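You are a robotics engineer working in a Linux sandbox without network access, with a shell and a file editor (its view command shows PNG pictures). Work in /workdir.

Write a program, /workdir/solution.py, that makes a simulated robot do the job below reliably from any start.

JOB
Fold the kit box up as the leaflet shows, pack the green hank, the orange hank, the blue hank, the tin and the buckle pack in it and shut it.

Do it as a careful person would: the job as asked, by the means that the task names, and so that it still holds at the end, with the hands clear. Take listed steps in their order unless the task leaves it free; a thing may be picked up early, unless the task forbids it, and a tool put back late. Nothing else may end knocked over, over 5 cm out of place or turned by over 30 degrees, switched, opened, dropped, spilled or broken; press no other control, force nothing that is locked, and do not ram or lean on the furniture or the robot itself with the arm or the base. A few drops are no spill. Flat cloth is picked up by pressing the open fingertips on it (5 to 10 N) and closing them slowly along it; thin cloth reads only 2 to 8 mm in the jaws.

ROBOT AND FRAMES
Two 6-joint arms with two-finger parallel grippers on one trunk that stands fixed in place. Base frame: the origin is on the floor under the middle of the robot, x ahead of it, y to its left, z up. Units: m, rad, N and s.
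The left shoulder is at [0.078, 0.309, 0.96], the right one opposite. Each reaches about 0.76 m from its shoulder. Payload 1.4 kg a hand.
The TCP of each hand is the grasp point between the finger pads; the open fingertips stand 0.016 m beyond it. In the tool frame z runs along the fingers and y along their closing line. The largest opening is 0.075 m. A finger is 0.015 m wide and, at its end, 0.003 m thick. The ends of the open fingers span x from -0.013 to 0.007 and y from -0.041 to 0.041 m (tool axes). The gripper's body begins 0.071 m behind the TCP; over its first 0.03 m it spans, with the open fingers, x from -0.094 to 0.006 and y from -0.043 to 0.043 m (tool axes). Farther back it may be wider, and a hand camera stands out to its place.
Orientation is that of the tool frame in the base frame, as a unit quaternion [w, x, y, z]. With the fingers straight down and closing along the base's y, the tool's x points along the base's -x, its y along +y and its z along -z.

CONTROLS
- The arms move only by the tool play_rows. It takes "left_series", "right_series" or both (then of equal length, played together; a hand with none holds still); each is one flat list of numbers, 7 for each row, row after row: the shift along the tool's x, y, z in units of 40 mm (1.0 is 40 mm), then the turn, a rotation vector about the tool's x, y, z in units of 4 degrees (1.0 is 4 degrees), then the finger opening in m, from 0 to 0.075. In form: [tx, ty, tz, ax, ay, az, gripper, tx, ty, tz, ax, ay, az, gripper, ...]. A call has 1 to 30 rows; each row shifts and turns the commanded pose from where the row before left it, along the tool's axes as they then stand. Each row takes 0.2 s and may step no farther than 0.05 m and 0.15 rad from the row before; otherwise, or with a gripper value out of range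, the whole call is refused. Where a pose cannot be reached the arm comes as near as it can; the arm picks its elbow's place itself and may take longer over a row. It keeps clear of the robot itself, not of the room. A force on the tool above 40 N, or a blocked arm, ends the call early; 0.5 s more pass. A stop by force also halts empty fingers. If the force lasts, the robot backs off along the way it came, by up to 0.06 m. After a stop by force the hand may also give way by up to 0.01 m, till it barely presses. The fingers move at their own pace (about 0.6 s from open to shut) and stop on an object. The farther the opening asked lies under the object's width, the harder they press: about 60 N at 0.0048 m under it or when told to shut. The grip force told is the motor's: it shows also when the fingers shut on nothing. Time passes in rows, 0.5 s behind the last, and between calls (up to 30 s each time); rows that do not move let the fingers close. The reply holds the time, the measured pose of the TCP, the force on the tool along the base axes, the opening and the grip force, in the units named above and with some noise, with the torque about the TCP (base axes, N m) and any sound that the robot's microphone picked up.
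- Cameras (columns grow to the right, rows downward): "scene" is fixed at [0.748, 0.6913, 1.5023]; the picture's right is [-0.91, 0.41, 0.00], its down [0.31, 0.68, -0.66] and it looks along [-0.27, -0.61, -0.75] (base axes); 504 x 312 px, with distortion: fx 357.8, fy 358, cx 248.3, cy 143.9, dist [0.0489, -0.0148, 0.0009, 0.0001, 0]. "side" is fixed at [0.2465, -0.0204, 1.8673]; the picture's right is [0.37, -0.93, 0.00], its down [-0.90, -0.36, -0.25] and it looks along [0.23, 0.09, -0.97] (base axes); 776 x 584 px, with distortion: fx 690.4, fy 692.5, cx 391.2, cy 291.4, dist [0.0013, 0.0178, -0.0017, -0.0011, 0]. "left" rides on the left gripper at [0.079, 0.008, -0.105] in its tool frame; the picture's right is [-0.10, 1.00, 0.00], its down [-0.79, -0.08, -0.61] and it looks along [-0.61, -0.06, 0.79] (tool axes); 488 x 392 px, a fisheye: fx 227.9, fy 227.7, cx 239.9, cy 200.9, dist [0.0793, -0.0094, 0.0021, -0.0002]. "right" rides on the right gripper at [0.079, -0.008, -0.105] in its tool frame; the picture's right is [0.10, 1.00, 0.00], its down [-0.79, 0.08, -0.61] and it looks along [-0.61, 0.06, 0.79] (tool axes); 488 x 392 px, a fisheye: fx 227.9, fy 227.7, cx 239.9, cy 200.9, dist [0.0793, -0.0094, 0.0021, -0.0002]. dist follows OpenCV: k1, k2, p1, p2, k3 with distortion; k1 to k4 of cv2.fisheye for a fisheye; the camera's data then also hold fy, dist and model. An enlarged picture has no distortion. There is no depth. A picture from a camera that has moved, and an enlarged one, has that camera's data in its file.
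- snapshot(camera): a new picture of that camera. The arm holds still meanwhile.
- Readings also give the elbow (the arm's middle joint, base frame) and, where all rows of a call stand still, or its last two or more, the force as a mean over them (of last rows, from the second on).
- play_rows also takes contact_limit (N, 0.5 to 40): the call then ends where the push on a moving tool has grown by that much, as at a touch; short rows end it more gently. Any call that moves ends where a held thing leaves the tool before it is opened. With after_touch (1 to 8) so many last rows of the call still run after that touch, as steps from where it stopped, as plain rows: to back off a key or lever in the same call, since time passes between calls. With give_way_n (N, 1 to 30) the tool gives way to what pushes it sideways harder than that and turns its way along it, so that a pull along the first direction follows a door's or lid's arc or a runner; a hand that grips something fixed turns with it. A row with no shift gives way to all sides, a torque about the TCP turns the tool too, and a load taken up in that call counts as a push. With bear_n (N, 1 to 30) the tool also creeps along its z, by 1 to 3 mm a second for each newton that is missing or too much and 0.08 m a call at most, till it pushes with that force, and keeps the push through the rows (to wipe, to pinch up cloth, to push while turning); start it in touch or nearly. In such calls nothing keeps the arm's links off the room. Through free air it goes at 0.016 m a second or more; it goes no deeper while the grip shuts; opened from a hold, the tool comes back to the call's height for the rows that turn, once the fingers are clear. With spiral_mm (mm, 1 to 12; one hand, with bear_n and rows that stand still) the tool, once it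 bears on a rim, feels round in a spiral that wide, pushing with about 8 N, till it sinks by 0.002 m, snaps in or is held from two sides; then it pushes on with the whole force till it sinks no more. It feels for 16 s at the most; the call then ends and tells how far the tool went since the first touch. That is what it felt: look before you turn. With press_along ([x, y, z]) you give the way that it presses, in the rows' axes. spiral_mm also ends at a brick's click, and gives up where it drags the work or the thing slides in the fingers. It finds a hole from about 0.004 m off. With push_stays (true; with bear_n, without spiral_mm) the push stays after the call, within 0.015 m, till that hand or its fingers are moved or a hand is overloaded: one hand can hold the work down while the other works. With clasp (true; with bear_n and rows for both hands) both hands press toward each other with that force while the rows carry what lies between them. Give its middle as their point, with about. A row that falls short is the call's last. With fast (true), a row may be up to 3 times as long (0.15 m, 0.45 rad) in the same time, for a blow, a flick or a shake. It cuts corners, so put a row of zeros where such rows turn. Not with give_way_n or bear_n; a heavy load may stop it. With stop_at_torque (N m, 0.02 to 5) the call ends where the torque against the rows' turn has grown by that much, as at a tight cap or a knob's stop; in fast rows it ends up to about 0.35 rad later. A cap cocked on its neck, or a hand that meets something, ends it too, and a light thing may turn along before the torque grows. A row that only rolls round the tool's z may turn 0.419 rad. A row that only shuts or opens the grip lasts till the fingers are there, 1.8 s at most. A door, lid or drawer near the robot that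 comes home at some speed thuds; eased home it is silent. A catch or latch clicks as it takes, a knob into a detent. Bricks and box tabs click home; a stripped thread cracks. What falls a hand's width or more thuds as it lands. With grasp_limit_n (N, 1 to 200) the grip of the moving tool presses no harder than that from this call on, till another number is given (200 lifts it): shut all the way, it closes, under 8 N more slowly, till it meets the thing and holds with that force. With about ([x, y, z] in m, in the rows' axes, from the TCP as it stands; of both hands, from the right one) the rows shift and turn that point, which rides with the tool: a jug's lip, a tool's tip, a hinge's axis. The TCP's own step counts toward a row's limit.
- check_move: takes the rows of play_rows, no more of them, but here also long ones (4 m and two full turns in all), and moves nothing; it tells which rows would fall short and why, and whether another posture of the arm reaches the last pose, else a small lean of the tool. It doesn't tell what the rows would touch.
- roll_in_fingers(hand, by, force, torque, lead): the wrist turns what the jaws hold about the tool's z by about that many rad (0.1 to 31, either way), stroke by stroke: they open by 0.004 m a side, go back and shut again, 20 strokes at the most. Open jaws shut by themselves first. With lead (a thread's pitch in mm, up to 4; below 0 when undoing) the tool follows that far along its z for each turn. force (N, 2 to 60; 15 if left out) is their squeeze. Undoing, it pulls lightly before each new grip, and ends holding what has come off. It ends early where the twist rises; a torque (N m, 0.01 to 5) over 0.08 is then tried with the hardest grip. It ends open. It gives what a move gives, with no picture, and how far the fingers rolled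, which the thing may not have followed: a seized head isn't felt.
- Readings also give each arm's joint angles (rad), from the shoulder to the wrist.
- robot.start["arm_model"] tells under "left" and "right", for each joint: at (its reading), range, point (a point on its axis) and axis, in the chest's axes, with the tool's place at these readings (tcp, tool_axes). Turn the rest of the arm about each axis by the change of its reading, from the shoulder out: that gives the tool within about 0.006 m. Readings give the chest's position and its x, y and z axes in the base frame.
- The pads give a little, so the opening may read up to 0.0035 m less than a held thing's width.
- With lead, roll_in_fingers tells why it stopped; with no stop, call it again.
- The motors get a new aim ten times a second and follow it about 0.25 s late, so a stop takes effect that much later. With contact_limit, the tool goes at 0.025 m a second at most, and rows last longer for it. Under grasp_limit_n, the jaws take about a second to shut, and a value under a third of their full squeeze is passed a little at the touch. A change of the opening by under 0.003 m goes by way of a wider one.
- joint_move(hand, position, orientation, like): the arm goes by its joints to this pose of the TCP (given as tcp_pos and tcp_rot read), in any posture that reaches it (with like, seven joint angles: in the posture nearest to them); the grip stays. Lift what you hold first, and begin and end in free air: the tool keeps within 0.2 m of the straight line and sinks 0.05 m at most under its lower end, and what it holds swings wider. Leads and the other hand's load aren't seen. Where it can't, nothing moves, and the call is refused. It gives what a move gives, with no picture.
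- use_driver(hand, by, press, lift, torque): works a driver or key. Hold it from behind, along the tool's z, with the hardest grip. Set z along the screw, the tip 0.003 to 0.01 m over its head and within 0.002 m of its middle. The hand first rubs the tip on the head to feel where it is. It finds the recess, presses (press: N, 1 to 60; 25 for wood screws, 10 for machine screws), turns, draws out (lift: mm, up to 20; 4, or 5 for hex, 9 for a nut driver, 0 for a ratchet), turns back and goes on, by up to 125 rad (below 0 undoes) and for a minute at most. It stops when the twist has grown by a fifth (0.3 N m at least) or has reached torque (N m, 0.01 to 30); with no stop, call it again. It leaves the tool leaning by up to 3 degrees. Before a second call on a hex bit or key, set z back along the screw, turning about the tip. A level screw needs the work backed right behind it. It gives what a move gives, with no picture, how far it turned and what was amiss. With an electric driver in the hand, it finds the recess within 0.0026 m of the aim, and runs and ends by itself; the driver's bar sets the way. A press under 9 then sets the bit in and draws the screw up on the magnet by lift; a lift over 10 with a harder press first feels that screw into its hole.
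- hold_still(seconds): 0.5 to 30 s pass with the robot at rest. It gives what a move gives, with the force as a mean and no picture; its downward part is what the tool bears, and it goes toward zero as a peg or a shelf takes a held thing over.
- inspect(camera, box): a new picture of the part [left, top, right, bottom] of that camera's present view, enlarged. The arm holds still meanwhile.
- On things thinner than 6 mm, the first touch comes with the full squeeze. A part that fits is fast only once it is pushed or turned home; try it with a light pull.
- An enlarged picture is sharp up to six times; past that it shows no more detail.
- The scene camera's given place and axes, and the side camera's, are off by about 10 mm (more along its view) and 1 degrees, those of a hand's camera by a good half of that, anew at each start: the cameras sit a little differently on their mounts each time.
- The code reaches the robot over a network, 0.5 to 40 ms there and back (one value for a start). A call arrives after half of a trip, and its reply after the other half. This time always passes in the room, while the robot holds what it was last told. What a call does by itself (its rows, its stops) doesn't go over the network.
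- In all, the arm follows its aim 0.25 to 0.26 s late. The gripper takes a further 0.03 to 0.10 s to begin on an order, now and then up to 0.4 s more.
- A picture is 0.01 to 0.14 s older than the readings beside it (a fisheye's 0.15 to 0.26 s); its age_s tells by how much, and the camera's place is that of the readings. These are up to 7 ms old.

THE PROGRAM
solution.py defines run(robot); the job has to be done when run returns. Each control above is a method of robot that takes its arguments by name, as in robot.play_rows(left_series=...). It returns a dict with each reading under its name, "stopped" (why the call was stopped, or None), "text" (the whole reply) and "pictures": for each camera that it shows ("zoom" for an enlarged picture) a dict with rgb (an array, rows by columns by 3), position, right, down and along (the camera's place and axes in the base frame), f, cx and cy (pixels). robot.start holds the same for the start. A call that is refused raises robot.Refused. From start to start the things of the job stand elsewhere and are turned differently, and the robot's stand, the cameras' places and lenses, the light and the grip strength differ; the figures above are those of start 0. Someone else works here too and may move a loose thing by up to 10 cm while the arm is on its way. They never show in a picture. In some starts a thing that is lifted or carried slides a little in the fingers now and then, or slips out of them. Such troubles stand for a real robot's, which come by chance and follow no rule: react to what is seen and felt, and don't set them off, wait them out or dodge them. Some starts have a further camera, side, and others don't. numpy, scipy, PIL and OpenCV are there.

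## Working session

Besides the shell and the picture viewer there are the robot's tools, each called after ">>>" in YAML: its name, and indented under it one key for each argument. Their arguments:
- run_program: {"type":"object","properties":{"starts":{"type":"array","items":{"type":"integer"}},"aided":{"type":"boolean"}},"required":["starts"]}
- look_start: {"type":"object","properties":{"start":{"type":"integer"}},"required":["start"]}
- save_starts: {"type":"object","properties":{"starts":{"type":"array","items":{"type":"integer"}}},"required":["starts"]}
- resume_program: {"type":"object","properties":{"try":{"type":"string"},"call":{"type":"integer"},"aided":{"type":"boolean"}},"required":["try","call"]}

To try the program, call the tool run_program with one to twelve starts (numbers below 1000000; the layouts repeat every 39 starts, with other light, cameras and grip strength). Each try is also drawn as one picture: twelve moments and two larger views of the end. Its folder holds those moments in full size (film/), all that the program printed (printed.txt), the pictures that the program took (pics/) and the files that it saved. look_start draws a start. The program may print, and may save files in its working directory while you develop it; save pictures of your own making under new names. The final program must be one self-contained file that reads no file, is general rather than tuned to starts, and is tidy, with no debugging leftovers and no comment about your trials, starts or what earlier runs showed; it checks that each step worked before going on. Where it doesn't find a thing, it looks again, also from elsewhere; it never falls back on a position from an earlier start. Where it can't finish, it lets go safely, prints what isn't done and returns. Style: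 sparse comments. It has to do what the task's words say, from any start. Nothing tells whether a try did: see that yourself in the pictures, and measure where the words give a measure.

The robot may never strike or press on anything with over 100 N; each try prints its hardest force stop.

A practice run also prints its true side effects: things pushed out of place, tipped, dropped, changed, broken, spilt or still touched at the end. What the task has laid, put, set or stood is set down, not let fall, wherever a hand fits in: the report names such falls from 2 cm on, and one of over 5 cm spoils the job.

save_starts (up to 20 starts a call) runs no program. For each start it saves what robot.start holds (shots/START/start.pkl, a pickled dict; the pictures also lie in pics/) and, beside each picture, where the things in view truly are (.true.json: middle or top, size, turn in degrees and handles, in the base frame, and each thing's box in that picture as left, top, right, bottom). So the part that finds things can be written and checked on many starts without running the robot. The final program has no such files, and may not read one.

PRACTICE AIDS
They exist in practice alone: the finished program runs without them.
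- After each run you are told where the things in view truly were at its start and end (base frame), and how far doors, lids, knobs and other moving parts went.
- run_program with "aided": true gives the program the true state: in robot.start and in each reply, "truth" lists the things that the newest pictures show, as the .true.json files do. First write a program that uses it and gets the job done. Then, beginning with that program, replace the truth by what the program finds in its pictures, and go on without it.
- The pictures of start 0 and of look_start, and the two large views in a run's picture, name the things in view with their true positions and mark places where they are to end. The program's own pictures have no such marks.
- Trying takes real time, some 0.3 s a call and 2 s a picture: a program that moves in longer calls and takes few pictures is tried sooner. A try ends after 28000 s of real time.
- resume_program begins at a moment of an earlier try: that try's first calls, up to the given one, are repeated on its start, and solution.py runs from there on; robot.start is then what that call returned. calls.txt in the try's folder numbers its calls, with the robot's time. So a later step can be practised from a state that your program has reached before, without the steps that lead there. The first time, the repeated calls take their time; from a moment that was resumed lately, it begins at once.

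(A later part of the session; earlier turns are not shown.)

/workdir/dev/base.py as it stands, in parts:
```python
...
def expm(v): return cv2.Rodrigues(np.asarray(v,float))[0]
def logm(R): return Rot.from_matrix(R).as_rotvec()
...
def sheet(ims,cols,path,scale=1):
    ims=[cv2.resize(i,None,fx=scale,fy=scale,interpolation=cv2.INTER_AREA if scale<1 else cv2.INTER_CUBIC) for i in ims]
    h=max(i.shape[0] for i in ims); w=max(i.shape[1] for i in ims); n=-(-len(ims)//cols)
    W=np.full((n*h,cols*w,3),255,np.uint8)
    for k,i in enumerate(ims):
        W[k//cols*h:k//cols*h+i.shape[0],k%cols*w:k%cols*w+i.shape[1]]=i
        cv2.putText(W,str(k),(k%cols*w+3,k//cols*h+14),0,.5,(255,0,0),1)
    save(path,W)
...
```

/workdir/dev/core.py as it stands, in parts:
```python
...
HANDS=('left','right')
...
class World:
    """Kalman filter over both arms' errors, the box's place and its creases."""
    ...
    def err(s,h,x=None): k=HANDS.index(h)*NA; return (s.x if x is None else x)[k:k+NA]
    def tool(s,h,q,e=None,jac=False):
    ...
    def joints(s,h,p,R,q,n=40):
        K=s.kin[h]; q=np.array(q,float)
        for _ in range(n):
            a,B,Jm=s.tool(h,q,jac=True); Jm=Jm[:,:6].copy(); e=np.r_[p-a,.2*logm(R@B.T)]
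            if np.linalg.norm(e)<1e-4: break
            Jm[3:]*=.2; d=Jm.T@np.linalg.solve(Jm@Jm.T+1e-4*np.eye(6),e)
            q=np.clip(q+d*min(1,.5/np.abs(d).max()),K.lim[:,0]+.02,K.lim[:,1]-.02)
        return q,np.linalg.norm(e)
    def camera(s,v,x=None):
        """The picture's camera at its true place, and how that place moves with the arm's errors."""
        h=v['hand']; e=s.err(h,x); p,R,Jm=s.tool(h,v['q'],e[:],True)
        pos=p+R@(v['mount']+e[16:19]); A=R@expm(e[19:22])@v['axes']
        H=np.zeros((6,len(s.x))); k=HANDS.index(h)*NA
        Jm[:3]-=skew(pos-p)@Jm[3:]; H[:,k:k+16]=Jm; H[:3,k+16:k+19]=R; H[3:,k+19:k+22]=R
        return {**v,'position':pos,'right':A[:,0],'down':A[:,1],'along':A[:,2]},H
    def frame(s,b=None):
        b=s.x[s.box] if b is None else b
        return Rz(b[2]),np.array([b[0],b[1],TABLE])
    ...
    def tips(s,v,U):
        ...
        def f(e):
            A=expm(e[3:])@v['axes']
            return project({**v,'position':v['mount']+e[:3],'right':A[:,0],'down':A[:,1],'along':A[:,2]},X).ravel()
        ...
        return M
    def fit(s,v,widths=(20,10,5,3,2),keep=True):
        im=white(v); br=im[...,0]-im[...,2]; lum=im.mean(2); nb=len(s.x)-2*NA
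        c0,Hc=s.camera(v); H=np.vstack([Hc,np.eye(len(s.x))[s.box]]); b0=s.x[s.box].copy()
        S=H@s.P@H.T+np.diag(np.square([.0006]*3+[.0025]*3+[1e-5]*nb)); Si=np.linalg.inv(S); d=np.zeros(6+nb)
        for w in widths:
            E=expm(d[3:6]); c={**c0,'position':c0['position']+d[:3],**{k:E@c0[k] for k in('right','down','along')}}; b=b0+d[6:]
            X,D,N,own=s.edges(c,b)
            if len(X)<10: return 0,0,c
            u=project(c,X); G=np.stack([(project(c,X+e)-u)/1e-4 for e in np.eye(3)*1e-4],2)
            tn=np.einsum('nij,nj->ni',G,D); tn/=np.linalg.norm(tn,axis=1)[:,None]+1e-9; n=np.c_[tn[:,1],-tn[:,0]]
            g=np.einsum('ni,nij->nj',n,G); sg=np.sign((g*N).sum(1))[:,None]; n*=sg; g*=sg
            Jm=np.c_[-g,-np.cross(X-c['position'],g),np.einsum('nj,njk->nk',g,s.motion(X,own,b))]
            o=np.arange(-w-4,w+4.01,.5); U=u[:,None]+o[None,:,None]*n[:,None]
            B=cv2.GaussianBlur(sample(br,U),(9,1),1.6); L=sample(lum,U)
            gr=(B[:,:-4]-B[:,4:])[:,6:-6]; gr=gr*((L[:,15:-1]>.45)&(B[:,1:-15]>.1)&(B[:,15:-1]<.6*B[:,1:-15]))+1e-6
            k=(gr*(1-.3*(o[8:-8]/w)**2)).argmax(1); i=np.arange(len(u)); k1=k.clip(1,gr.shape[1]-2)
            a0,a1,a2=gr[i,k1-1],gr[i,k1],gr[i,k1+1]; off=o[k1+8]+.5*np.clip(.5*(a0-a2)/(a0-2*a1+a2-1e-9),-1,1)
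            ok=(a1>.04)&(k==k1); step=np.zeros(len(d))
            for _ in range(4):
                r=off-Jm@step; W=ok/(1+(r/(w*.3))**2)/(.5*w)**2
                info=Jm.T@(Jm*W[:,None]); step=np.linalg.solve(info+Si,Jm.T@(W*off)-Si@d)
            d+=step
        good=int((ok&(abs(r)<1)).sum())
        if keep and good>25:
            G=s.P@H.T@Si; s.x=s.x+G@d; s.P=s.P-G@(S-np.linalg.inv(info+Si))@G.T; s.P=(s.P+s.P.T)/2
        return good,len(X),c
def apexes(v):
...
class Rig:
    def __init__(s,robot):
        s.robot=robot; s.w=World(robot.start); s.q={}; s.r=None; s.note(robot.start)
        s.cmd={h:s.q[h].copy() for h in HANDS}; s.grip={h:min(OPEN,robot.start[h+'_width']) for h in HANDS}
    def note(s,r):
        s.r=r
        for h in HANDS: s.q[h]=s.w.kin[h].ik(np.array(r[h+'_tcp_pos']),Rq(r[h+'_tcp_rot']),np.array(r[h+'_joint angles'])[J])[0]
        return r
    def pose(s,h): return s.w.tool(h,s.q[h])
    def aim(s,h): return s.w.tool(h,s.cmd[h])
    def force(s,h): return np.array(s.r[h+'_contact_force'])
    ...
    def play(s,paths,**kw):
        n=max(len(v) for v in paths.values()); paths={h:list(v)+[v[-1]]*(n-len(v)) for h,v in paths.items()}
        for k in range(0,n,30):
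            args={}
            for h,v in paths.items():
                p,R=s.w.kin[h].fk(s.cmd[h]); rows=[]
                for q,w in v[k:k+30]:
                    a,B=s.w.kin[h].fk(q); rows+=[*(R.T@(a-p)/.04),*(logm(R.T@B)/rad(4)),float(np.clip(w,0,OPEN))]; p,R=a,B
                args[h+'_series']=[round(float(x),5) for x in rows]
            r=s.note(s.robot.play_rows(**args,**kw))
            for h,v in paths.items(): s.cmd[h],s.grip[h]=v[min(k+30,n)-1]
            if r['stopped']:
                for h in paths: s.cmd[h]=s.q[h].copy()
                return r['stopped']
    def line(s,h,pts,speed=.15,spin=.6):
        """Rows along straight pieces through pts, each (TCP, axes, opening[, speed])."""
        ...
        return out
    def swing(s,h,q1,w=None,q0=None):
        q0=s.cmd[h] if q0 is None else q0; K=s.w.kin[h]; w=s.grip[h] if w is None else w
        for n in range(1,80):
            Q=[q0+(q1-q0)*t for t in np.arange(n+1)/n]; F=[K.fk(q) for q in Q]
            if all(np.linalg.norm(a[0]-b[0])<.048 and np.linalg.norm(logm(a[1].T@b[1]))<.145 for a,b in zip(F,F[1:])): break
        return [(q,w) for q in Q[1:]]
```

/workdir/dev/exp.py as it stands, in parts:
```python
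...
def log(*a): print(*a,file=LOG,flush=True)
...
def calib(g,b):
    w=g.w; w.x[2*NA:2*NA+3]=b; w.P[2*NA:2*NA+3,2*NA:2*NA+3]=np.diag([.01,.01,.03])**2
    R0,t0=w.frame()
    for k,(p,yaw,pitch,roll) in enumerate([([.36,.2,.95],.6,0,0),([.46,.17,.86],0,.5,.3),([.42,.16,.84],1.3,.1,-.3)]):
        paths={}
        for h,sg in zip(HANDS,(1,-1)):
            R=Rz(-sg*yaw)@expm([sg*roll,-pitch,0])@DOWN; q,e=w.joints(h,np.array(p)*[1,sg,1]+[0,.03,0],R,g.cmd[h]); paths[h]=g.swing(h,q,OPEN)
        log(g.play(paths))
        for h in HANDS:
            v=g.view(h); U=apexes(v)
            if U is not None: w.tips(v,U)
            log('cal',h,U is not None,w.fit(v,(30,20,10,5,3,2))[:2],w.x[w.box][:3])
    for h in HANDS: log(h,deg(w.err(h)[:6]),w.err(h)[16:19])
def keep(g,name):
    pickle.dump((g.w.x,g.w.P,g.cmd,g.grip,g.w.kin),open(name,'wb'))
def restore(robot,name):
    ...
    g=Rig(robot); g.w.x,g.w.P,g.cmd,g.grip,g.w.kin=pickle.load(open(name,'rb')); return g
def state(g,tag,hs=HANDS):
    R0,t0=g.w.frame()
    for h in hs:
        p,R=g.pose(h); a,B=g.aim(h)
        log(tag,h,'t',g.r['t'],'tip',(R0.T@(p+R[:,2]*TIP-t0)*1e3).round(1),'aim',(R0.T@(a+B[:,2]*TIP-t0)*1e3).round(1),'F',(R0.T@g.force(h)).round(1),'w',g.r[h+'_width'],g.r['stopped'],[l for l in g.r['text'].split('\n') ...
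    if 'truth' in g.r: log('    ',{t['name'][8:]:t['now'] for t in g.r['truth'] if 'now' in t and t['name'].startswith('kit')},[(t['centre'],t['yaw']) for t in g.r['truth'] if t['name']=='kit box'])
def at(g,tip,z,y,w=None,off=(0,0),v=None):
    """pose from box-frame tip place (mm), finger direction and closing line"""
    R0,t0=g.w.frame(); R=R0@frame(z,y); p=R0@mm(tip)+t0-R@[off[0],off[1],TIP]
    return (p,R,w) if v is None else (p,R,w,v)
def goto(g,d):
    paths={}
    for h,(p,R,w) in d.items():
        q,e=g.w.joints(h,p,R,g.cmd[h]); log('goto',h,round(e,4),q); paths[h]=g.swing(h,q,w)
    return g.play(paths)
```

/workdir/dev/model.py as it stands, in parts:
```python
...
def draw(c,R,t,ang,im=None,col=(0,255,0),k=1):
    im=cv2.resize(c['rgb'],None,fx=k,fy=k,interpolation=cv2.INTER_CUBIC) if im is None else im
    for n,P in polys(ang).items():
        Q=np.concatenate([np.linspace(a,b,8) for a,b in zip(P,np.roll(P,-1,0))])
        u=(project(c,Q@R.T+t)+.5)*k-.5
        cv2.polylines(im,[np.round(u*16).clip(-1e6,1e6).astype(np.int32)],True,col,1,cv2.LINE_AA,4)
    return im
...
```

View /workdir/pics/a.png

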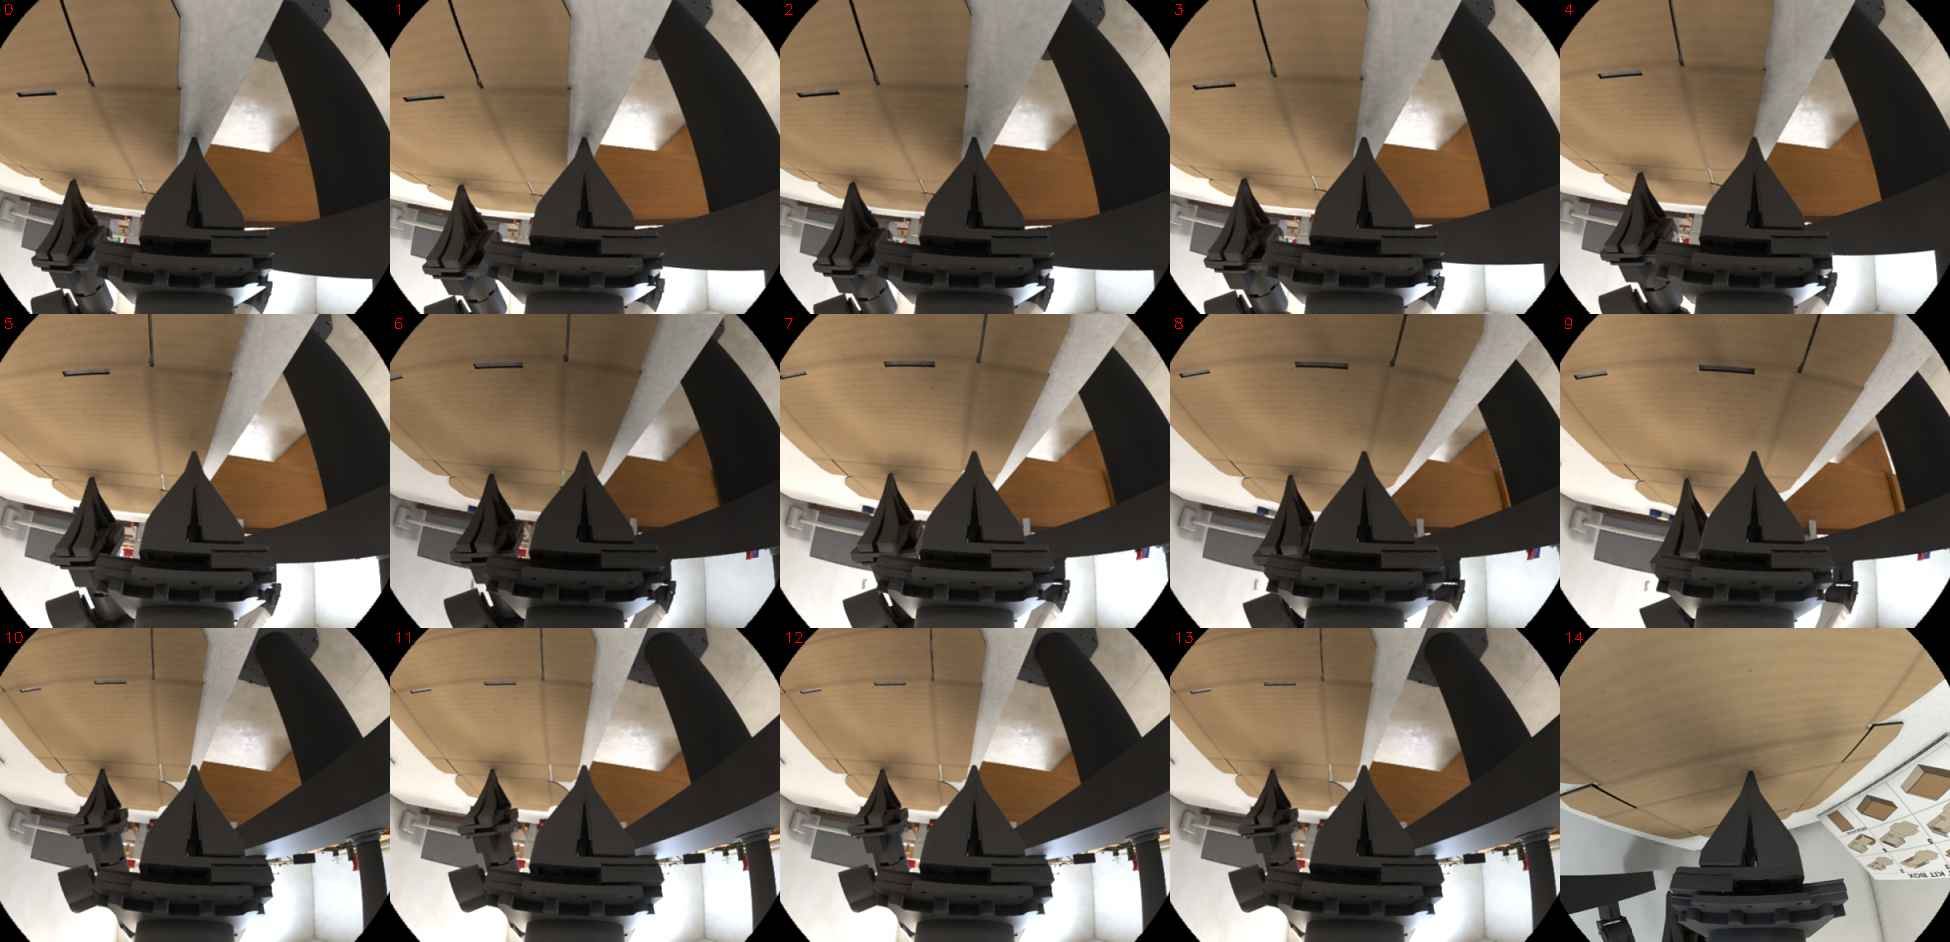

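```bash
cd /workdir; cat >> dev/exp.py <<'EOF'
VIEWS=[]; CALLS=[]
_view=Rig.view
def view(s,h,c=None):
    v=_view(s,h,c); v['truth']=s.r.get('truth'); v['state']=(s.w.x.copy(),s.w.P.copy()); VIEWS.append(v); return v
Rig.view=view
def dump(robot): pickle.dump((robot.start.get('arm_model'),VIEWS,CALLS),open('data.pkl','wb'))
EOF
cat > solution.py <<'EOF'
import sys; sys.path.insert(0,'/workdir/dev')
from exp import *
def run(robot):
    g=Rig(robot); calib(g,[.477,-.028,rad(5)]); keep(g,'cal.pkl')
    rng=np.random.default_rng(1)
    P={'left':([0,150,60],[0.2,-.6,-1],[1,0,0]),'right':([-50,-100,60],[0,.5,-1],[-1,0,0])}
    goto(g,{h:at(g,*P[h],0) for h in HANDS})
    for k in range(45):
        old={h:(g.cmd[h].copy(),g.q[h].copy()) for h in HANDS}; paths={}
        n=[2,5,8][k%3]
        for h in HANDS:
            p,R,_=at(g,np.array(P[h][0])+rng.uniform(-25,25,3),*P[h][1:]); R=expm(rng.uniform(-.08,.08,3))@R
            q,e=g.w.joints(h,p,R,g.cmd[h]); paths[h]=[(g.cmd[h]+(q-g.cmd[h])*t,0) for t in np.arange(1,n+1)/n]
        g.play(paths)
        for h in HANDS: CALLS.append((h,n,*old[h],g.cmd[h].copy(),g.q[h].copy(),g.force(h),g.r[h+'_torque']))
    dump(robot)
EOF
```

```text
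(no output)
```

>>> run_program:
  starts: [0]

```text
start 0: the program ran to its end; ended at 78 s after 55 calls; force stops 0; side effects: none; picture: runs/008_start0/film.png
truly, at the start (base frame, m): kit box middle [0.477, -0.028, 0.741], turned 5.0 degrees; green hank middle [0.458, -0.31, 0.75], turned 135.0 degrees; kit box inside top [0.477, -0.026, 0.743], turned 5.0 degrees; orange hank middle [0.44, -0.417, 0.75], turned 129.0 degrees; blue hank middle [0.595, 0.379, 0.75], turned 136.0 degrees; tin middle [0.575, -0.369, 0.749], turned -84.0 degrees; buckle pack middle [0.365, 0.397, 0.749], turned -157.0 degrees; cord end fuser plug middle [0.38, 0.553, 0.83], turned 180.0 degrees; charging pad plug middle [0.1, 0.553, 0.83], turned 180.0 degrees; kit box left front ear middle [0.359, -0.146, 0.741], turned to -0.0 degrees (shut 90.0, open 0.0); cord end fuser cord middle [0.379, 0.641, 0.76]; kit box lid flap middle [0.451, 0.281, 0.741], turned to 0.0 degrees (shut 90.0, open 0.0); kit box left side middle [0.349, -0.039, 0.741], turned to 0.0 degrees (shut 90.0, open 0.0); kit box left lid wing middle [0.342, 0.176, 0.741], turned to 0.0 degrees (shut 90.0, open 0.0); kit box wall top middle [0.489, -0.166, 0.741], turned to -0.0 degrees (shut 90.0, open 0.0); kit box front wall middle [0.486, -0.136, 0.741], turned to -0.0 degrees (shut 90.0, open 0.0)
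truly, at the end (base frame, m): kit box middle [0.477, -0.028, 0.741], turned 5.0 degrees; green hank middle [0.458, -0.31, 0.75], turned 135.0 degrees; kit box inside top [0.477, -0.026, 0.743], turned 5.0 degrees; orange hank middle [0.44, -0.417, 0.75], turned 129.0 degrees; blue hank middle [0.595, 0.379, 0.75], turned 136.0 degrees; tin middle [0.575, -0.369, 0.749], turned -84.0 degrees; buckle pack middle [0.365, 0.397, 0.749], turned -157.0 degrees; kit box lid middle [0.459, 0.182, 0.741], turned to 0.0 degrees (shut 90.0, open 0.0); kit box back wall middle [0.468, 0.08, 0.741], turned to -0.0 degrees (shut 90.0, open 0.0); kit box front wall middle [0.486, -0.136, 0.741], turned to -0.0 degrees (shut 90.0, open 0.0); kit box left front ear middle [0.359, -0.146, 0.741], turned to -0.0 degrees (shut 90.0, open 0.0); kit box wall top middle [0.489, -0.166, 0.741], turned to -0.0 degrees (shut 90.0, open 0.0); kit box inner wall middle [0.492, -0.195, 0.741], turned to -0.0 degrees (shut 90.0, open 0.0); kit box right lid wing middle [0.576, 0.196, 0.741], turned to 0.0 degrees (shut 90.0, open 0.0); kit box left side middle [0.349, -0.039, 0.741], turned to 0.0 degrees (shut 90.0, open 0.0); kit box left lid wing middle [0.342, 0.176, 0.741], turned to 0.0 degrees (shut 90.0, open 0.0)
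truly, parts that move: kit box left front ear turns from 90 (shut) to 0 (open) degrees: -0 at the start, -0 to -0 on the way, -0 at the end; kit box lid flap turns from 90 (shut) to 0 (open) degrees: 0 at the start, 0 to 0 on the way, 0 at the end; kit box left side turns from 90 (shut) to 0 (open) degrees: 0 at the start, 0 to 0 on the way, 0 at the end; kit box left lid wing turns from 90 (shut) to 0 (open) degrees: 0 at the start, 0 to 0 on the way, 0 at the end; kit box wall top turns from 90 (shut) to 0 (open) degrees: -0 at the start, -0 to -0 on the way, -0 at the end; kit box front wall turns from 90 (shut) to 0 (open) degrees: -0 at the start, -0 to -0 on the way, -0 at the end; kit box lid turns from 90 (shut) to 0 (open) degrees: 0 at the start, 0 to 0 on the way, 0 at the end; kit box inner wall turns from 90 (shut) to 0 (open) degrees: -0 at the start, -0 to -0 on the way, -0 at the end
```

```bash
cd /workdir; cat > /tmp/f.py <<'EOF'
import sys,glob; sys.path.insert(0,'dev')
from exp import *
d=sorted(glob.glob('runs/*'))[-1]
am,V,C=pickle.load(open(d+'/data.pkl','rb'))
ims=[]
for h in HANDS:
  c=[x for x in C if x[0]==h]
  for j in range(6):
    im=np.full((260,260,3),255,np.uint8); cv2.line(im,(0,130),(260,130),(200,200,200)); cv2.line(im,(130,0),(130,260),(200,200,200))
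    a=np.array([[x[4][j]-x[3][j],x[4][j]-x[5][j],x[1]] for x in c])
    for x,y,n in a: cv2.circle(im,(int(130+x*600),int(130-y*4000)),2,{2:(255,0,0),5:(0,160,0),8:(0,0,255)}[n],-1)
    ims.append(im); m=(abs(a[:,0])>.03)&(a[:,2]>2)
    print(h,j,'pos %.4f +-%.4f neg %.4f +-%.4f'%(a[m&(a[:,0]>0),1].mean(),a[m&(a[:,0]>0),1].std(),a[m&(a[:,0]<0),1].mean(),a[m&(a[:,0]<0),1].std()))
sheet(ims,6,'pics/a.png')
w=World({'arm_model':am}); w.x[44:47]=[.477,-.028,rad(5)]; w.P[44:47,44:47]=np.diag([.01,.01,.03])**2; ims=[]
for v in V:
    U=apexes(v); w.tips(v,U); n,m,c=w.fit(v,(30,20,10,5,3,2)); print(n,m); ims.append(draw(c,*w.frame(),{}))
sheet(ims,3,'pics/b.png')
EOF
python3 /tmp/f.py
```

```text
left 0 pos 0.0043 +-0.0014 neg -0.0050 +-0.0014
left 1 pos 0.0125 +-0.0035 neg -0.0158 +-0.0034
left 2 pos 0.0086 +-0.0056 neg -0.0119 +-0.0049
left 3 pos 0.0076 +-0.0046 neg -0.0068 +-0.0060
left 4 pos 0.0065 +-0.0031 neg -0.0073 +-0.0024
left 5 pos 0.0110 +-0.0010 neg -0.0061 +-0.0022
right 0 pos 0.0044 +-0.0021 neg -0.0069 +-0.0018
right 1 pos 0.0121 +-0.0019 neg -0.0161 +-0.0034
right 2 pos 0.0062 +-0.0051 neg -0.0087 +-0.0032
right 3 pos 0.0070 +-0.0052 neg -0.0025 +-0.0039
right 4 pos 0.0070 +-0.0010 neg -0.0107 +-0.0027
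right 5 pos 0.0077 +-0.0044 neg -0.0091 +-0.0034
199 251
170 231
74 121
91 96
111 228
118 227
```

View /workdir/pics/a.png

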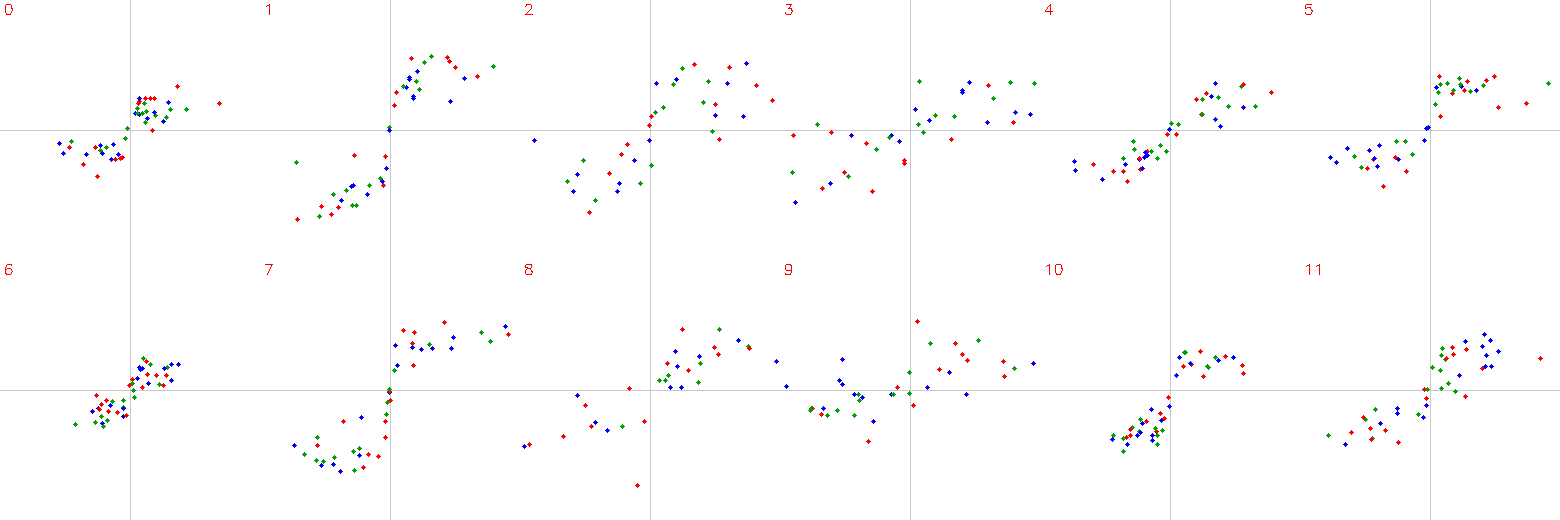

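View /workdir/pics/b.png

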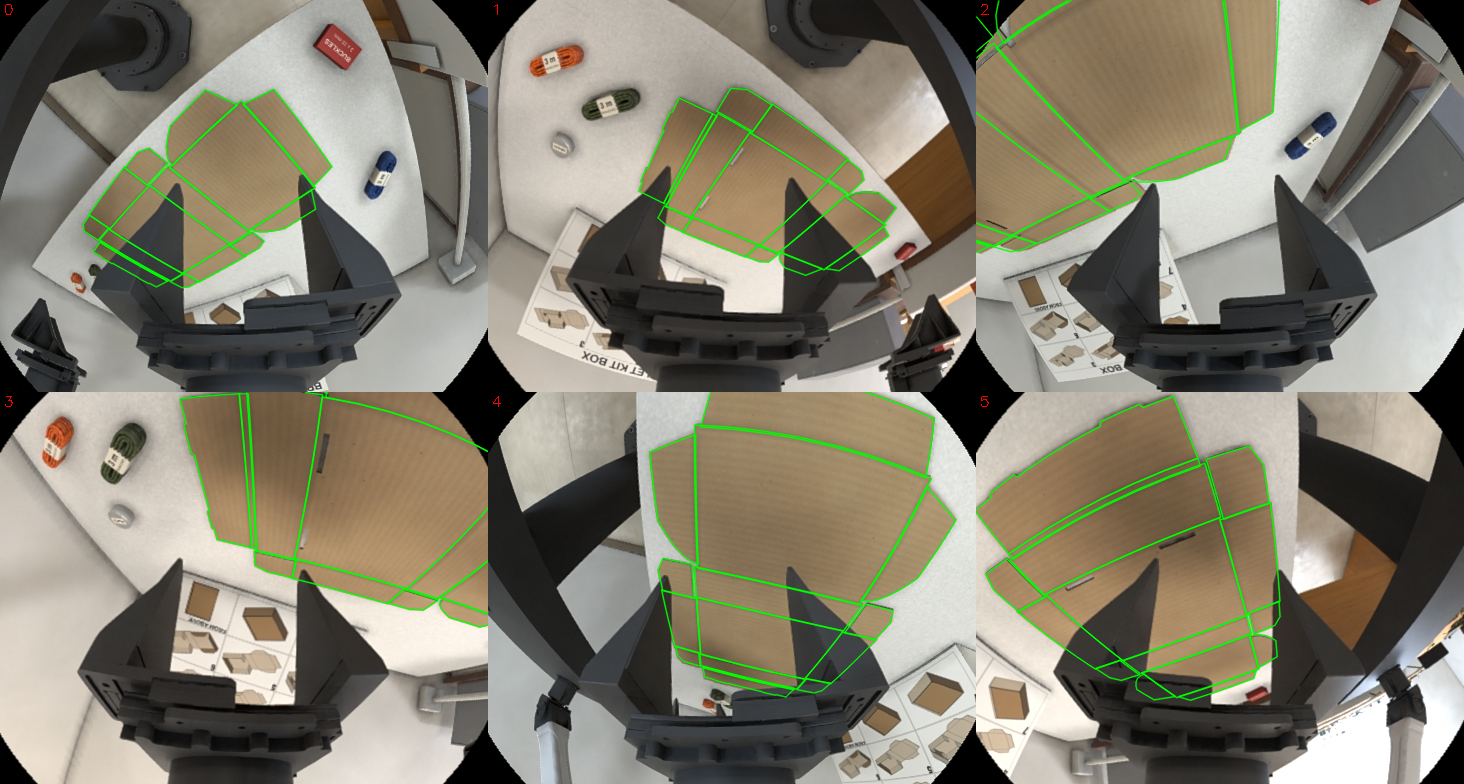

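```bash
cd /workdir; python3 - <<'EOF'
s=open('dev/core.py').read()
s=s.replace("def fit(s,v,widths=(20,10,5,3,2),keep=True):","def fit(s,v,widths=(20,14,10,7,5,3,2,2),keep=True):")
s=s.replace("        good=int((ok&(abs(r)<1)).sum())\n","        good=int((ok&(abs(r)<1)).sum()); seen=int((L.min(1)>.3).sum()); s.last=(d,S,np.linalg.inv(info+Si),u,ok&(abs(r)<1))\n").replace("return good,len(X),c","return good,seen,c")
s=s.replace("""            p,R=s.w.kin[h].fk(s.cmd[h]); rows=[]
                for q,w in v[k:k+30]:
                    a,B=s.w.kin[h].fk(q);""","""            p,R=s.w.kin[h].fk(s.cmd[h]+s.lead[h]); rows=[]; last=s.cmd[h]
                for q,w in v[k:k+30]:
                    s.lead[h]=np.clip(s.lead[h]+3*(q-last),-LAG,LAG); last=q
                    a,B=s.w.kin[h].fk(q+s.lead[h]);""")
s=s.replace("for h in paths: s.cmd[h]=s.q[h].copy()","for h in paths: s.cmd[h]=s.q[h].copy(); s.lead[h]=np.zeros(6)")
s=s.replace("s.cmd={h:s.q[h].copy() for h in HANDS};","s.cmd={h:s.q[h].copy() for h in HANDS}; s.lead={h:np.zeros(6) for h in HANDS};")
s=s.replace("NA=22\n","NA=22\nLAG=np.array([.005,.014,.009,.006,.008,.008])\n")
s=s.replace("<.048 and","<.038 and").replace("<.145 for","<.115 for").replace("spin=.6","spin=.55")
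s=s.replace("""    def swing(""","""    def settle(s,hands,tol=.0012,tries=3):
        for _ in range(tries):
            args={}
            for h in hands:
                K=s.w.kin[h]; (a,A),(b,B)=K.fk(s.cmd[h]),K.fk(s.q[h])
                if np.linalg.norm(a-b)<tol: continue
                e=s.cmd[h]-s.q[h]; old=s.lead[h]; p,R=K.fk(s.cmd[h]+old)
                s.lead[h]=np.where(abs(e)<.0012,old,np.where(e*old>0,old+.8*e,np.sign(e)*LAG*.8)).clip(-2*LAG,2*LAG)
                a,B=K.fk(s.cmd[h]+s.lead[h])
                args[h+'_series']=[round(float(x),5) for x in(*(R.T@(a-p)/.04),*(logm(R.T@B)/rad(4)),s.grip[h])]
            if not args: return
            s.note(s.robot.play_rows(**args))
    def swing(""")
open('dev/core.py','w').write(s)
s=open('dev/exp.py').read()
s=s.replace("g.cmd,g.grip,g.w.kin","g.cmd,g.lead,g.grip,g.w.kin").replace("(30,20,10,5,3,2)","(30,24,18,14,10,7,5,3,2,2)")
a=s.index("def state"); b=s.index("def at(")
s=s[:a]+'''def state(g,tag,hs=HANDS):
    R0,t0=g.w.frame(); f=lambda v:' '.join('%.1f'%x for x in v); out=[tag]
    for h in hs:
        p,R=g.pose(h); a,B=g.aim(h)
        out+=[h[0].upper(),'tip',f(R0.T@(p+R[:,2]*TIP-t0)*1e3),'| aim-tip',f(R0.T@(a+B[:,2]*TIP-p-R[:,2]*TIP)*1e3),'| F',f(R0.T@g.force(h)),'| w %.1f'%(g.r[h+'_width']*1e3)]
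    out+=[g.r['stopped'] or '']+[l for l in g.r['text'].split('\\n') if 'sound' in l or 'hear' in l or 'short' in l]
    if 'truth' in g.r: out+=[{t['name'][8:]:round(t['now']) for t in g.r['truth'] if 'now' in t and t['name'].startswith('kit') and abs(t['now'])>.6},[(t['centre'][:2],t['yaw']) for t in g.r['truth'] if t['name']=='kit box']]
    log(*out)
'''+s[b:]
s=s.replace("        log(g.play(paths))\n","        g.play(paths)\n").replace("log('cal',h,U is not None,w.fit(v,(30,24,18,14,10,7,5,3,2,2))[:2],w.x[w.box][:3])","w.fit(v,(30,24,18,14,10,7,5,3,2,2))")
s=s.replace("log('goto',h,round(e,4),q); ","assert e<.002,(h,e,q); ")
open('dev/exp.py','w').write(s)
EOF
cat > /tmp/g.py <<'EOF'
import sys,glob; sys.path.insert(0,'dev')
from exp import *
am,V,C=pickle.load(open('runs/008_start0/data.pkl','rb'))
st,data=pickle.load(open('runs/006_start0/data.pkl','rb'))
w=World({'arm_model':am}); w.x[44:47]=[.477,-.028,rad(5)]; w.P[44:47,44:47]=np.diag([.01,.01,.03])**2; ims=[]
for h,r,c,p,Rc in data:
    K=w.kin[h]; q=K.ik(np.array(r[h+'_tcp_pos']),Rq(r[h+'_tcp_rot']),np.array(r[h+'_joint angles'])[J])[0]; p,R=K.fk(q); A=np.c_[c['right'],c['down'],c['along']]
    V.append({**c,'hand':h,'q':q,'mount':R.T@(c['position']-p),'axes':R.T@A})
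for k,v in enumerate(V):
    U=apexes(v) if k<6 else None
    if U is not None: w.tips(v,U)
    p,R=w.tool(v['hand'],v['q']); c0=w.camera(v)[0]; R0,t0=w.frame(); t=time.time()
    n,m,c=w.fit(v,(30,24,18,14,10,7,5,3,2,2)); d=w.last[0]; R1,t1=w.frame()
    e=R1.T@(c['position']+expm(d[3:6])@(p-c0['position'])-t1)-R0.T@(p-t0)
    print(v['hand'][0],n,m,'tip innov',(e*1e3).round(1),'chi2 %.1f'%(d@np.linalg.solve(w.last[1],d)),w.x[44:47],'%.2fs'%(time.time()-t))
for h in HANDS: print(deg(w.err(h)[:10]).round(2),(w.err(h)[10:13]*1e3).round(1),deg(w.err(h)[13:16]).round(2),(w.err(h)[16:19]*1e3).round(1),deg(w.err(h)[19:]).round(2))
EOF
python3 /tmp/g.py
```

```text
l 199 213 tip innov [0.6 9.9 1.3] chi2 2.1 [ 0.4768 -0.0348  0.0753] 0.12s
r 170 166 tip innov [-5.4  0.9  0.9] chi2 7.8 [ 0.4872 -0.0296  0.1112] 0.12s
l 72 113 tip innov [-1.6  0.9 -8.2] chi2 41.9 [ 0.4827 -0.0275  0.1164] 0.11s
r 91 88 tip innov [-1.2  3.5 -0.8] chi2 5.4 [ 0.4835 -0.0264  0.108 ] 0.11s
l 117 155 tip innov [ 2.2 -8.   4.5] chi2 55.7 [ 0.4823 -0.0226  0.1078] 0.11s
r 119 119 tip innov [-0.7 -0.7 -3.2] chi2 6.1 [ 0.4846 -0.0209  0.1137] 0.12s
r 141 140 tip innov [-2.4 -0.9 -1.5] chi2 2.7 [ 0.4838 -0.0208  0.1091] 0.12s
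r 215 185 tip innov [-0.8 -0.1 -0.4] chi2 1.0 [ 0.4837 -0.0208  0.1087] 0.12s
r 169 166 tip innov [-1.7  0.2 -0.6] chi2 5.2 [ 0.484  -0.0202  0.1082] 0.11s
r 146 145 tip innov [-1.4 -1.  -1.2] chi2 4.8 [ 0.4848 -0.0189  0.1094] 0.12s
r 178 179 tip innov [ 0.2  0.2 -0.2] chi2 1.1 [ 0.4848 -0.0189  0.1089] 0.11s
r 162 156 tip innov [-0.7  1.3  0.1] chi2 6.9 [ 0.4847 -0.0186  0.1076] 0.11s
r 170 174 tip innov [ 0.1 -0.9 -0.2] chi2 1.6 [ 0.4847 -0.0185  0.1069] 0.12s
r 165 159 tip innov [-0.9  1.  -0.1] chi2 3.9 [ 0.4848 -0.0183  0.107 ] 0.11s
r 225 200 tip innov [-0.8  0.6 -0.1] chi2 2.5 [ 0.4845 -0.0186  0.1066] 0.12s
r 220 212 tip innov [-0.3 -0.  -0. ] chi2 2.2 [ 0.4845 -0.0185  0.1063] 0.13s
r 164 166 tip innov [ 0.2 -0.7 -0.5] chi2 1.4 [ 0.4845 -0.0186  0.1066] 0.11s
r 189 183 tip innov [ 0.5 -0.6  0.1] chi2 1.6 [ 0.4845 -0.0186  0.1063] 0.11s
l 125 120 tip innov [ 5.  -3.7  7. ] chi2 41.1 [ 0.4827 -0.0184  0.1117] 0.11s
l 208 220 tip innov [-1.2 -0.6 -1. ] chi2 9.8 [ 0.4824 -0.0176  0.1122] 0.11s
l 201 196 tip innov [-0.5 -0.9 -0.9] chi2 14.5 [ 0.4826 -0.0177  0.1118] 0.12s
l 167 186 tip innov [-1.1 -2.7 -1.2] chi2 18.2 [ 0.4833 -0.018   0.11  ] 0.12s
l 177 177 tip innov [-0.6 -1.7  0.8] chi2 6.4 [ 0.4834 -0.0182  0.1098] 0.12s
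l 201 200 tip innov [ 0.2 -2.  -0.3] chi2 16.5 [ 0.4837 -0.0184  0.1088] 0.11s
l 131 129 tip innov [1.1 0.9 0.4] chi2 4.3 [ 0.4834 -0.0177  0.1095] 0.11s
l 138 137 tip innov [-0.5 -1.  -0.1] chi2 3.4 [ 0.4834 -0.0178  0.1096] 0.10s
l 144 144 tip innov [-0.6 -1.1  0.3] chi2 3.0 [ 0.4834 -0.0178  0.1097] 0.11s
l 226 210 tip innov [ 0.3 -0.9 -0.3] chi2 4.4 [ 0.4833 -0.0177  0.11  ] 0.13s
l 219 168 tip innov [-0.5 -2.4  1.1] chi2 13.0 [ 0.4838 -0.0179  0.1087] 0.13s
l 221 219 tip innov [-0.2  0.5 -0.3] chi2 2.9 [ 0.4839 -0.0181  0.1085] 0.12s
[-0.96  0.1  -0.45  0.54  1.31  1.7   0.03  0.1   0.41  0.08] [ 1.5  0.8 -1.7] [ 0.37 -0.91  0.12] [2.4 0.8 1.4] [ 0.11 -0.58 -1.04]
[ 1.16 -0.07 -0.15 -3.33  0.74  4.11  0.05  0.02  0.37  0.76] [-1.7 -1.1 -0.1] [-0.25 -0.86  0.18] [-1.3 -1.  -1.8] [ 0.3  -0.35 -0.45]
```

```bash
cd /workdir; sed -i 's/^for k,v in enumerate(V):/del V[4]; del V[2]\nfor k,v in enumerate(V):/' /tmp/g.py; python3 /tmp/g.py | awk 'NR<6||NR>16' | cut -c1-120
python3 - <<'EOF'
s=open('dev/exp.py').read()
s=s.replace("paths[h]=g.swing(h,q,OPEN)\n        g.play(paths)","paths[h]=g.swing(h,q,OPEN); paths[h]+=paths[h][-1:]*2\n        g.play(paths)")
open('dev/exp.py','w').write(s)
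EOF
cat > solution.py <<'EOF'
import sys; sys.path.insert(0,'/workdir/dev')
from exp import *
def run(robot):
    g=Rig(robot); calib(g,[.477,-.028,rad(5)]); keep(g,'cal.pkl')
    zl,yl=[0.2,-.6,-1],[1,0,0]
    zr,yr=[0,.5,-1],[-1,0,0]
    def go(tag,*pts,v=.03,pic=True):
        g.play({'right':g.line('right',[at(g,P,zr,yr,0) for P in pts],v)})
        if pic: g.view('right')
        state(g,tag,['right'])
    goto(g,{'left':at(g,[0,110,40],zl,yl,0),'right':at(g,[-166,-20,40],zr,yr,0)}); state(g,'above')
    g.settle(HANDS); state(g,'settled')
    for h in HANDS: log(g.w.fit(g.view(h))[:2],g.w.last[0][:6])
    g.play({'left':g.line('left',[at(g,[0,110,-10],zl,yl,0)],.05),'right':g.line('right',[at(g,[-162,-20,10],zr,yr,0)],.05)}); state(g,'press')
    go('touch',[-162,-20,2],pic=False)
    go('edge',[-145,-20,1])
    for a in (10,20,35,50,70,90,110,125):
        r=45
        go('arc%d'%a,[-101.5-r*np.cos(rad(a)),-20,min(42,50*np.sin(rad(a))) if a<100 else 30])
    go('off',[-130,-20,45],[-150,-60,100],v=.05)
    for k in range(2):
        g.note(robot.hold_still(seconds=5)); g.view('right'); state(g,'wait',['right'])
    keep(g,'end.pkl'); dump(robot)
EOF
```

```text
l 199 213 tip innov [0.6 9.9 1.3] chi2 2.1 [ 0.4768 -0.0348  0.0753] 0.12s
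r 170 166 tip innov [-5.4  0.9  0.9] chi2 7.8 [ 0.4872 -0.0296  0.1112] 0.11s
r 91 89 tip innov [-0.9  3.1 -0.9] chi2 3.6 [ 0.4872 -0.0286  0.0999] 0.10s
r 119 119 tip innov [-0.6 -0.9 -2.6] chi2 4.6 [ 0.4894 -0.0274  0.1056] 0.11s
r 141 140 tip innov [-3.6 -1.  -1.9] chi2 4.1 [ 0.4884 -0.0269  0.0966] 0.12s
l 99 124 tip innov [-4.6 -2.4 -0.3] chi2 19.3 [ 0.4875 -0.0238  0.0977] 0.11s
l 211 220 tip innov [ 0.2 -6.6 -0.3] chi2 45.0 [ 0.4843 -0.0192  0.1064] 0.11s
l 201 196 tip innov [-0.2 -4.6 -1.5] chi2 21.1 [ 0.4843 -0.0187  0.1071] 0.11s
l 167 186 tip innov [-1.2 -1.7 -1.7] chi2 12.0 [ 0.485  -0.0196  0.1052] 0.12s
l 177 177 tip innov [-1.1 -1.4 -2.8] chi2 11.3 [ 0.485  -0.02    0.1057] 0.12s
l 201 200 tip innov [-0.1 -1.2 -0.3] chi2 11.9 [ 0.485  -0.02    0.1057] 0.11s
l 130 128 tip innov [2.2 1.5 0.8] chi2 7.3 [ 0.4842 -0.0189  0.1075] 0.12s
l 138 137 tip innov [-0.9 -0.6 -0.8] chi2 4.4 [ 0.4842 -0.0189  0.1077] 0.11s
l 144 144 tip innov [-0.5 -0.4 -0.2] chi2 1.5 [ 0.4842 -0.0188  0.1079] 0.11s
l 228 209 tip innov [-0.  -1.3 -0.5] chi2 5.0 [ 0.484  -0.0185  0.1083] 0.12s
l 221 170 tip innov [-0.7 -1.3 -0.6] chi2 6.0 [ 0.4843 -0.0186  0.1076] 0.12s
l 221 219 tip innov [-0.  -0.3  0.4] chi2 1.3 [ 0.4843 -0.0187  0.1075] 0.12s
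[-0.83  0.2  -0.08  0.46  1.51  1.98  0.04  0.01  0.3   0.31] [ 1.5  1.  -1.9] [ 0.18 -0.94  0.11] [2.2 1.6 1.3] [ 0.29 
[ 1.11 -0.07 -0.15 -3.33  0.75  4.1   0.05  0.02  0.37  0.75] [-1.7 -1.2 -0. ] [-0.25 -0.85  0.17] [-1.3 -1.  -1.7] [ 0.
```

>>> run_program:
  starts: [0]
  aided: true

```text
start 0: the program ran to its end; ended at 41 s after 41 calls; force stops 0; side effects: kit back is still touched; picture: runs/009_start0/film.png
truly, at the start (base frame, m): kit box middle [0.477, -0.028, 0.741], turned 5.0 degrees; green hank middle [0.458, -0.31, 0.75], turned 135.0 degrees; kit box inside top [0.477, -0.026, 0.743], turned 5.0 degrees; orange hank middle [0.44, -0.417, 0.75], turned 129.0 degrees; blue hank middle [0.595, 0.379, 0.75], turned 136.0 degrees; tin middle [0.575, -0.369, 0.749], turned -84.0 degrees; buckle pack middle [0.365, 0.397, 0.749], turned -157.0 degrees; cord end fuser plug middle [0.38, 0.553, 0.83], turned 180.0 degrees; charging pad plug middle [0.1, 0.553, 0.83], turned 180.0 degrees; kit box left front ear middle [0.359, -0.146, 0.741], turned to -0.0 degrees (shut 90.0, open 0.0); cord end fuser cord middle [0.379, 0.641, 0.76]; kit box lid flap middle [0.451, 0.281, 0.741], turned to 0.0 degrees (shut 90.0, open 0.0); kit box left side middle [0.349, -0.039, 0.741], turned to 0.0 degrees (shut 90.0, open 0.0); kit box left lid wing middle [0.342, 0.176, 0.741], turned to 0.0 degrees (shut 90.0, open 0.0); kit box wall top middle [0.489, -0.166, 0.741], turned to -0.0 degrees (shut 90.0, open 0.0); kit box front wall middle [0.486, -0.136, 0.741], turned to -0.0 degrees (shut 90.0, open 0.0)
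truly, at the end (base frame, m): kit box middle [0.481, -0.031, 0.741], turned 5.0 degrees; green hank middle [0.458, -0.31, 0.75], turned 135.0 degrees; kit box inside top [0.481, -0.03, 0.743], turned 5.0 degrees; orange hank middle [0.44, -0.417, 0.75], turned 129.0 degrees; blue hank middle [0.595, 0.379, 0.75], turned 136.0 degrees; tin middle [0.575, -0.369, 0.749], turned -84.0 degrees; buckle pack middle [0.365, 0.397, 0.749], turned -157.0 degrees; kit box back wall middle [0.472, 0.076, 0.741], turned to -0.0 degrees (shut 90.0, open 0.0); kit box lid middle [0.464, 0.179, 0.741], turned to 0.0 degrees (shut 90.0, open 0.0); kit box left front ear middle [0.363, -0.149, 0.742], turned to -0.0 degrees (shut 90.0, open 0.0); kit box left back ear middle [0.345, 0.065, 0.742], turned to 0.0 degrees (shut 90.0, open 0.0); kit box right back ear middle [0.6, 0.086, 0.742], turned to 0.0 degrees (shut 90.0, open 0.0); kit box left side middle [0.354, -0.042, 0.742], turned to 0.0 degrees (shut 90.0, open 0.0); kit box left lid wing middle [0.347, 0.173, 0.742], turned to 0.0 degrees (shut 90.0, open 0.0); kit box right lid wing middle [0.581, 0.192, 0.742], turned to 0.0 degrees (shut 90.0, open 0.0); kit box right side middle [0.609, -0.021, 0.742], turned to 0.0 degrees (shut 90.0, open 0.0)
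truly, parts that move: kit box left front ear turns from 90 (shut) to 0 (open) degrees: -0 at the start, -0 to -0 on the way, -0 at the end; kit box lid flap turns from 90 (shut) to 0 (open) degrees: 0 at the start, 0 to 0 on the way, 0 at the end; kit box left side turns from 90 (shut) to 0 (open) degrees: 0 at the start, 0 to 0 on the way, 0 at the end; kit box left lid wing turns from 90 (shut) to 0 (open) degrees: 0 at the start, 0 to 0 on the way, 0 at the end; kit box wall top turns from 90 (shut) to 0 (open) degrees: -0 at the start, -0 to -0 on the way, -0 at the end; kit box front wall turns from 90 (shut) to 0 (open) degrees: -0 at the start, -0 to -0 on the way, -0 at the end; kit box lid turns from 90 (shut) to 0 (open) degrees: 0 at the start, 0 to 0 on the way, 0 at the end; kit box inner wall turns from 90 (shut) to 0 (open) degrees: -0 at the start, -0 to -0 on the way, -0 at the end
```

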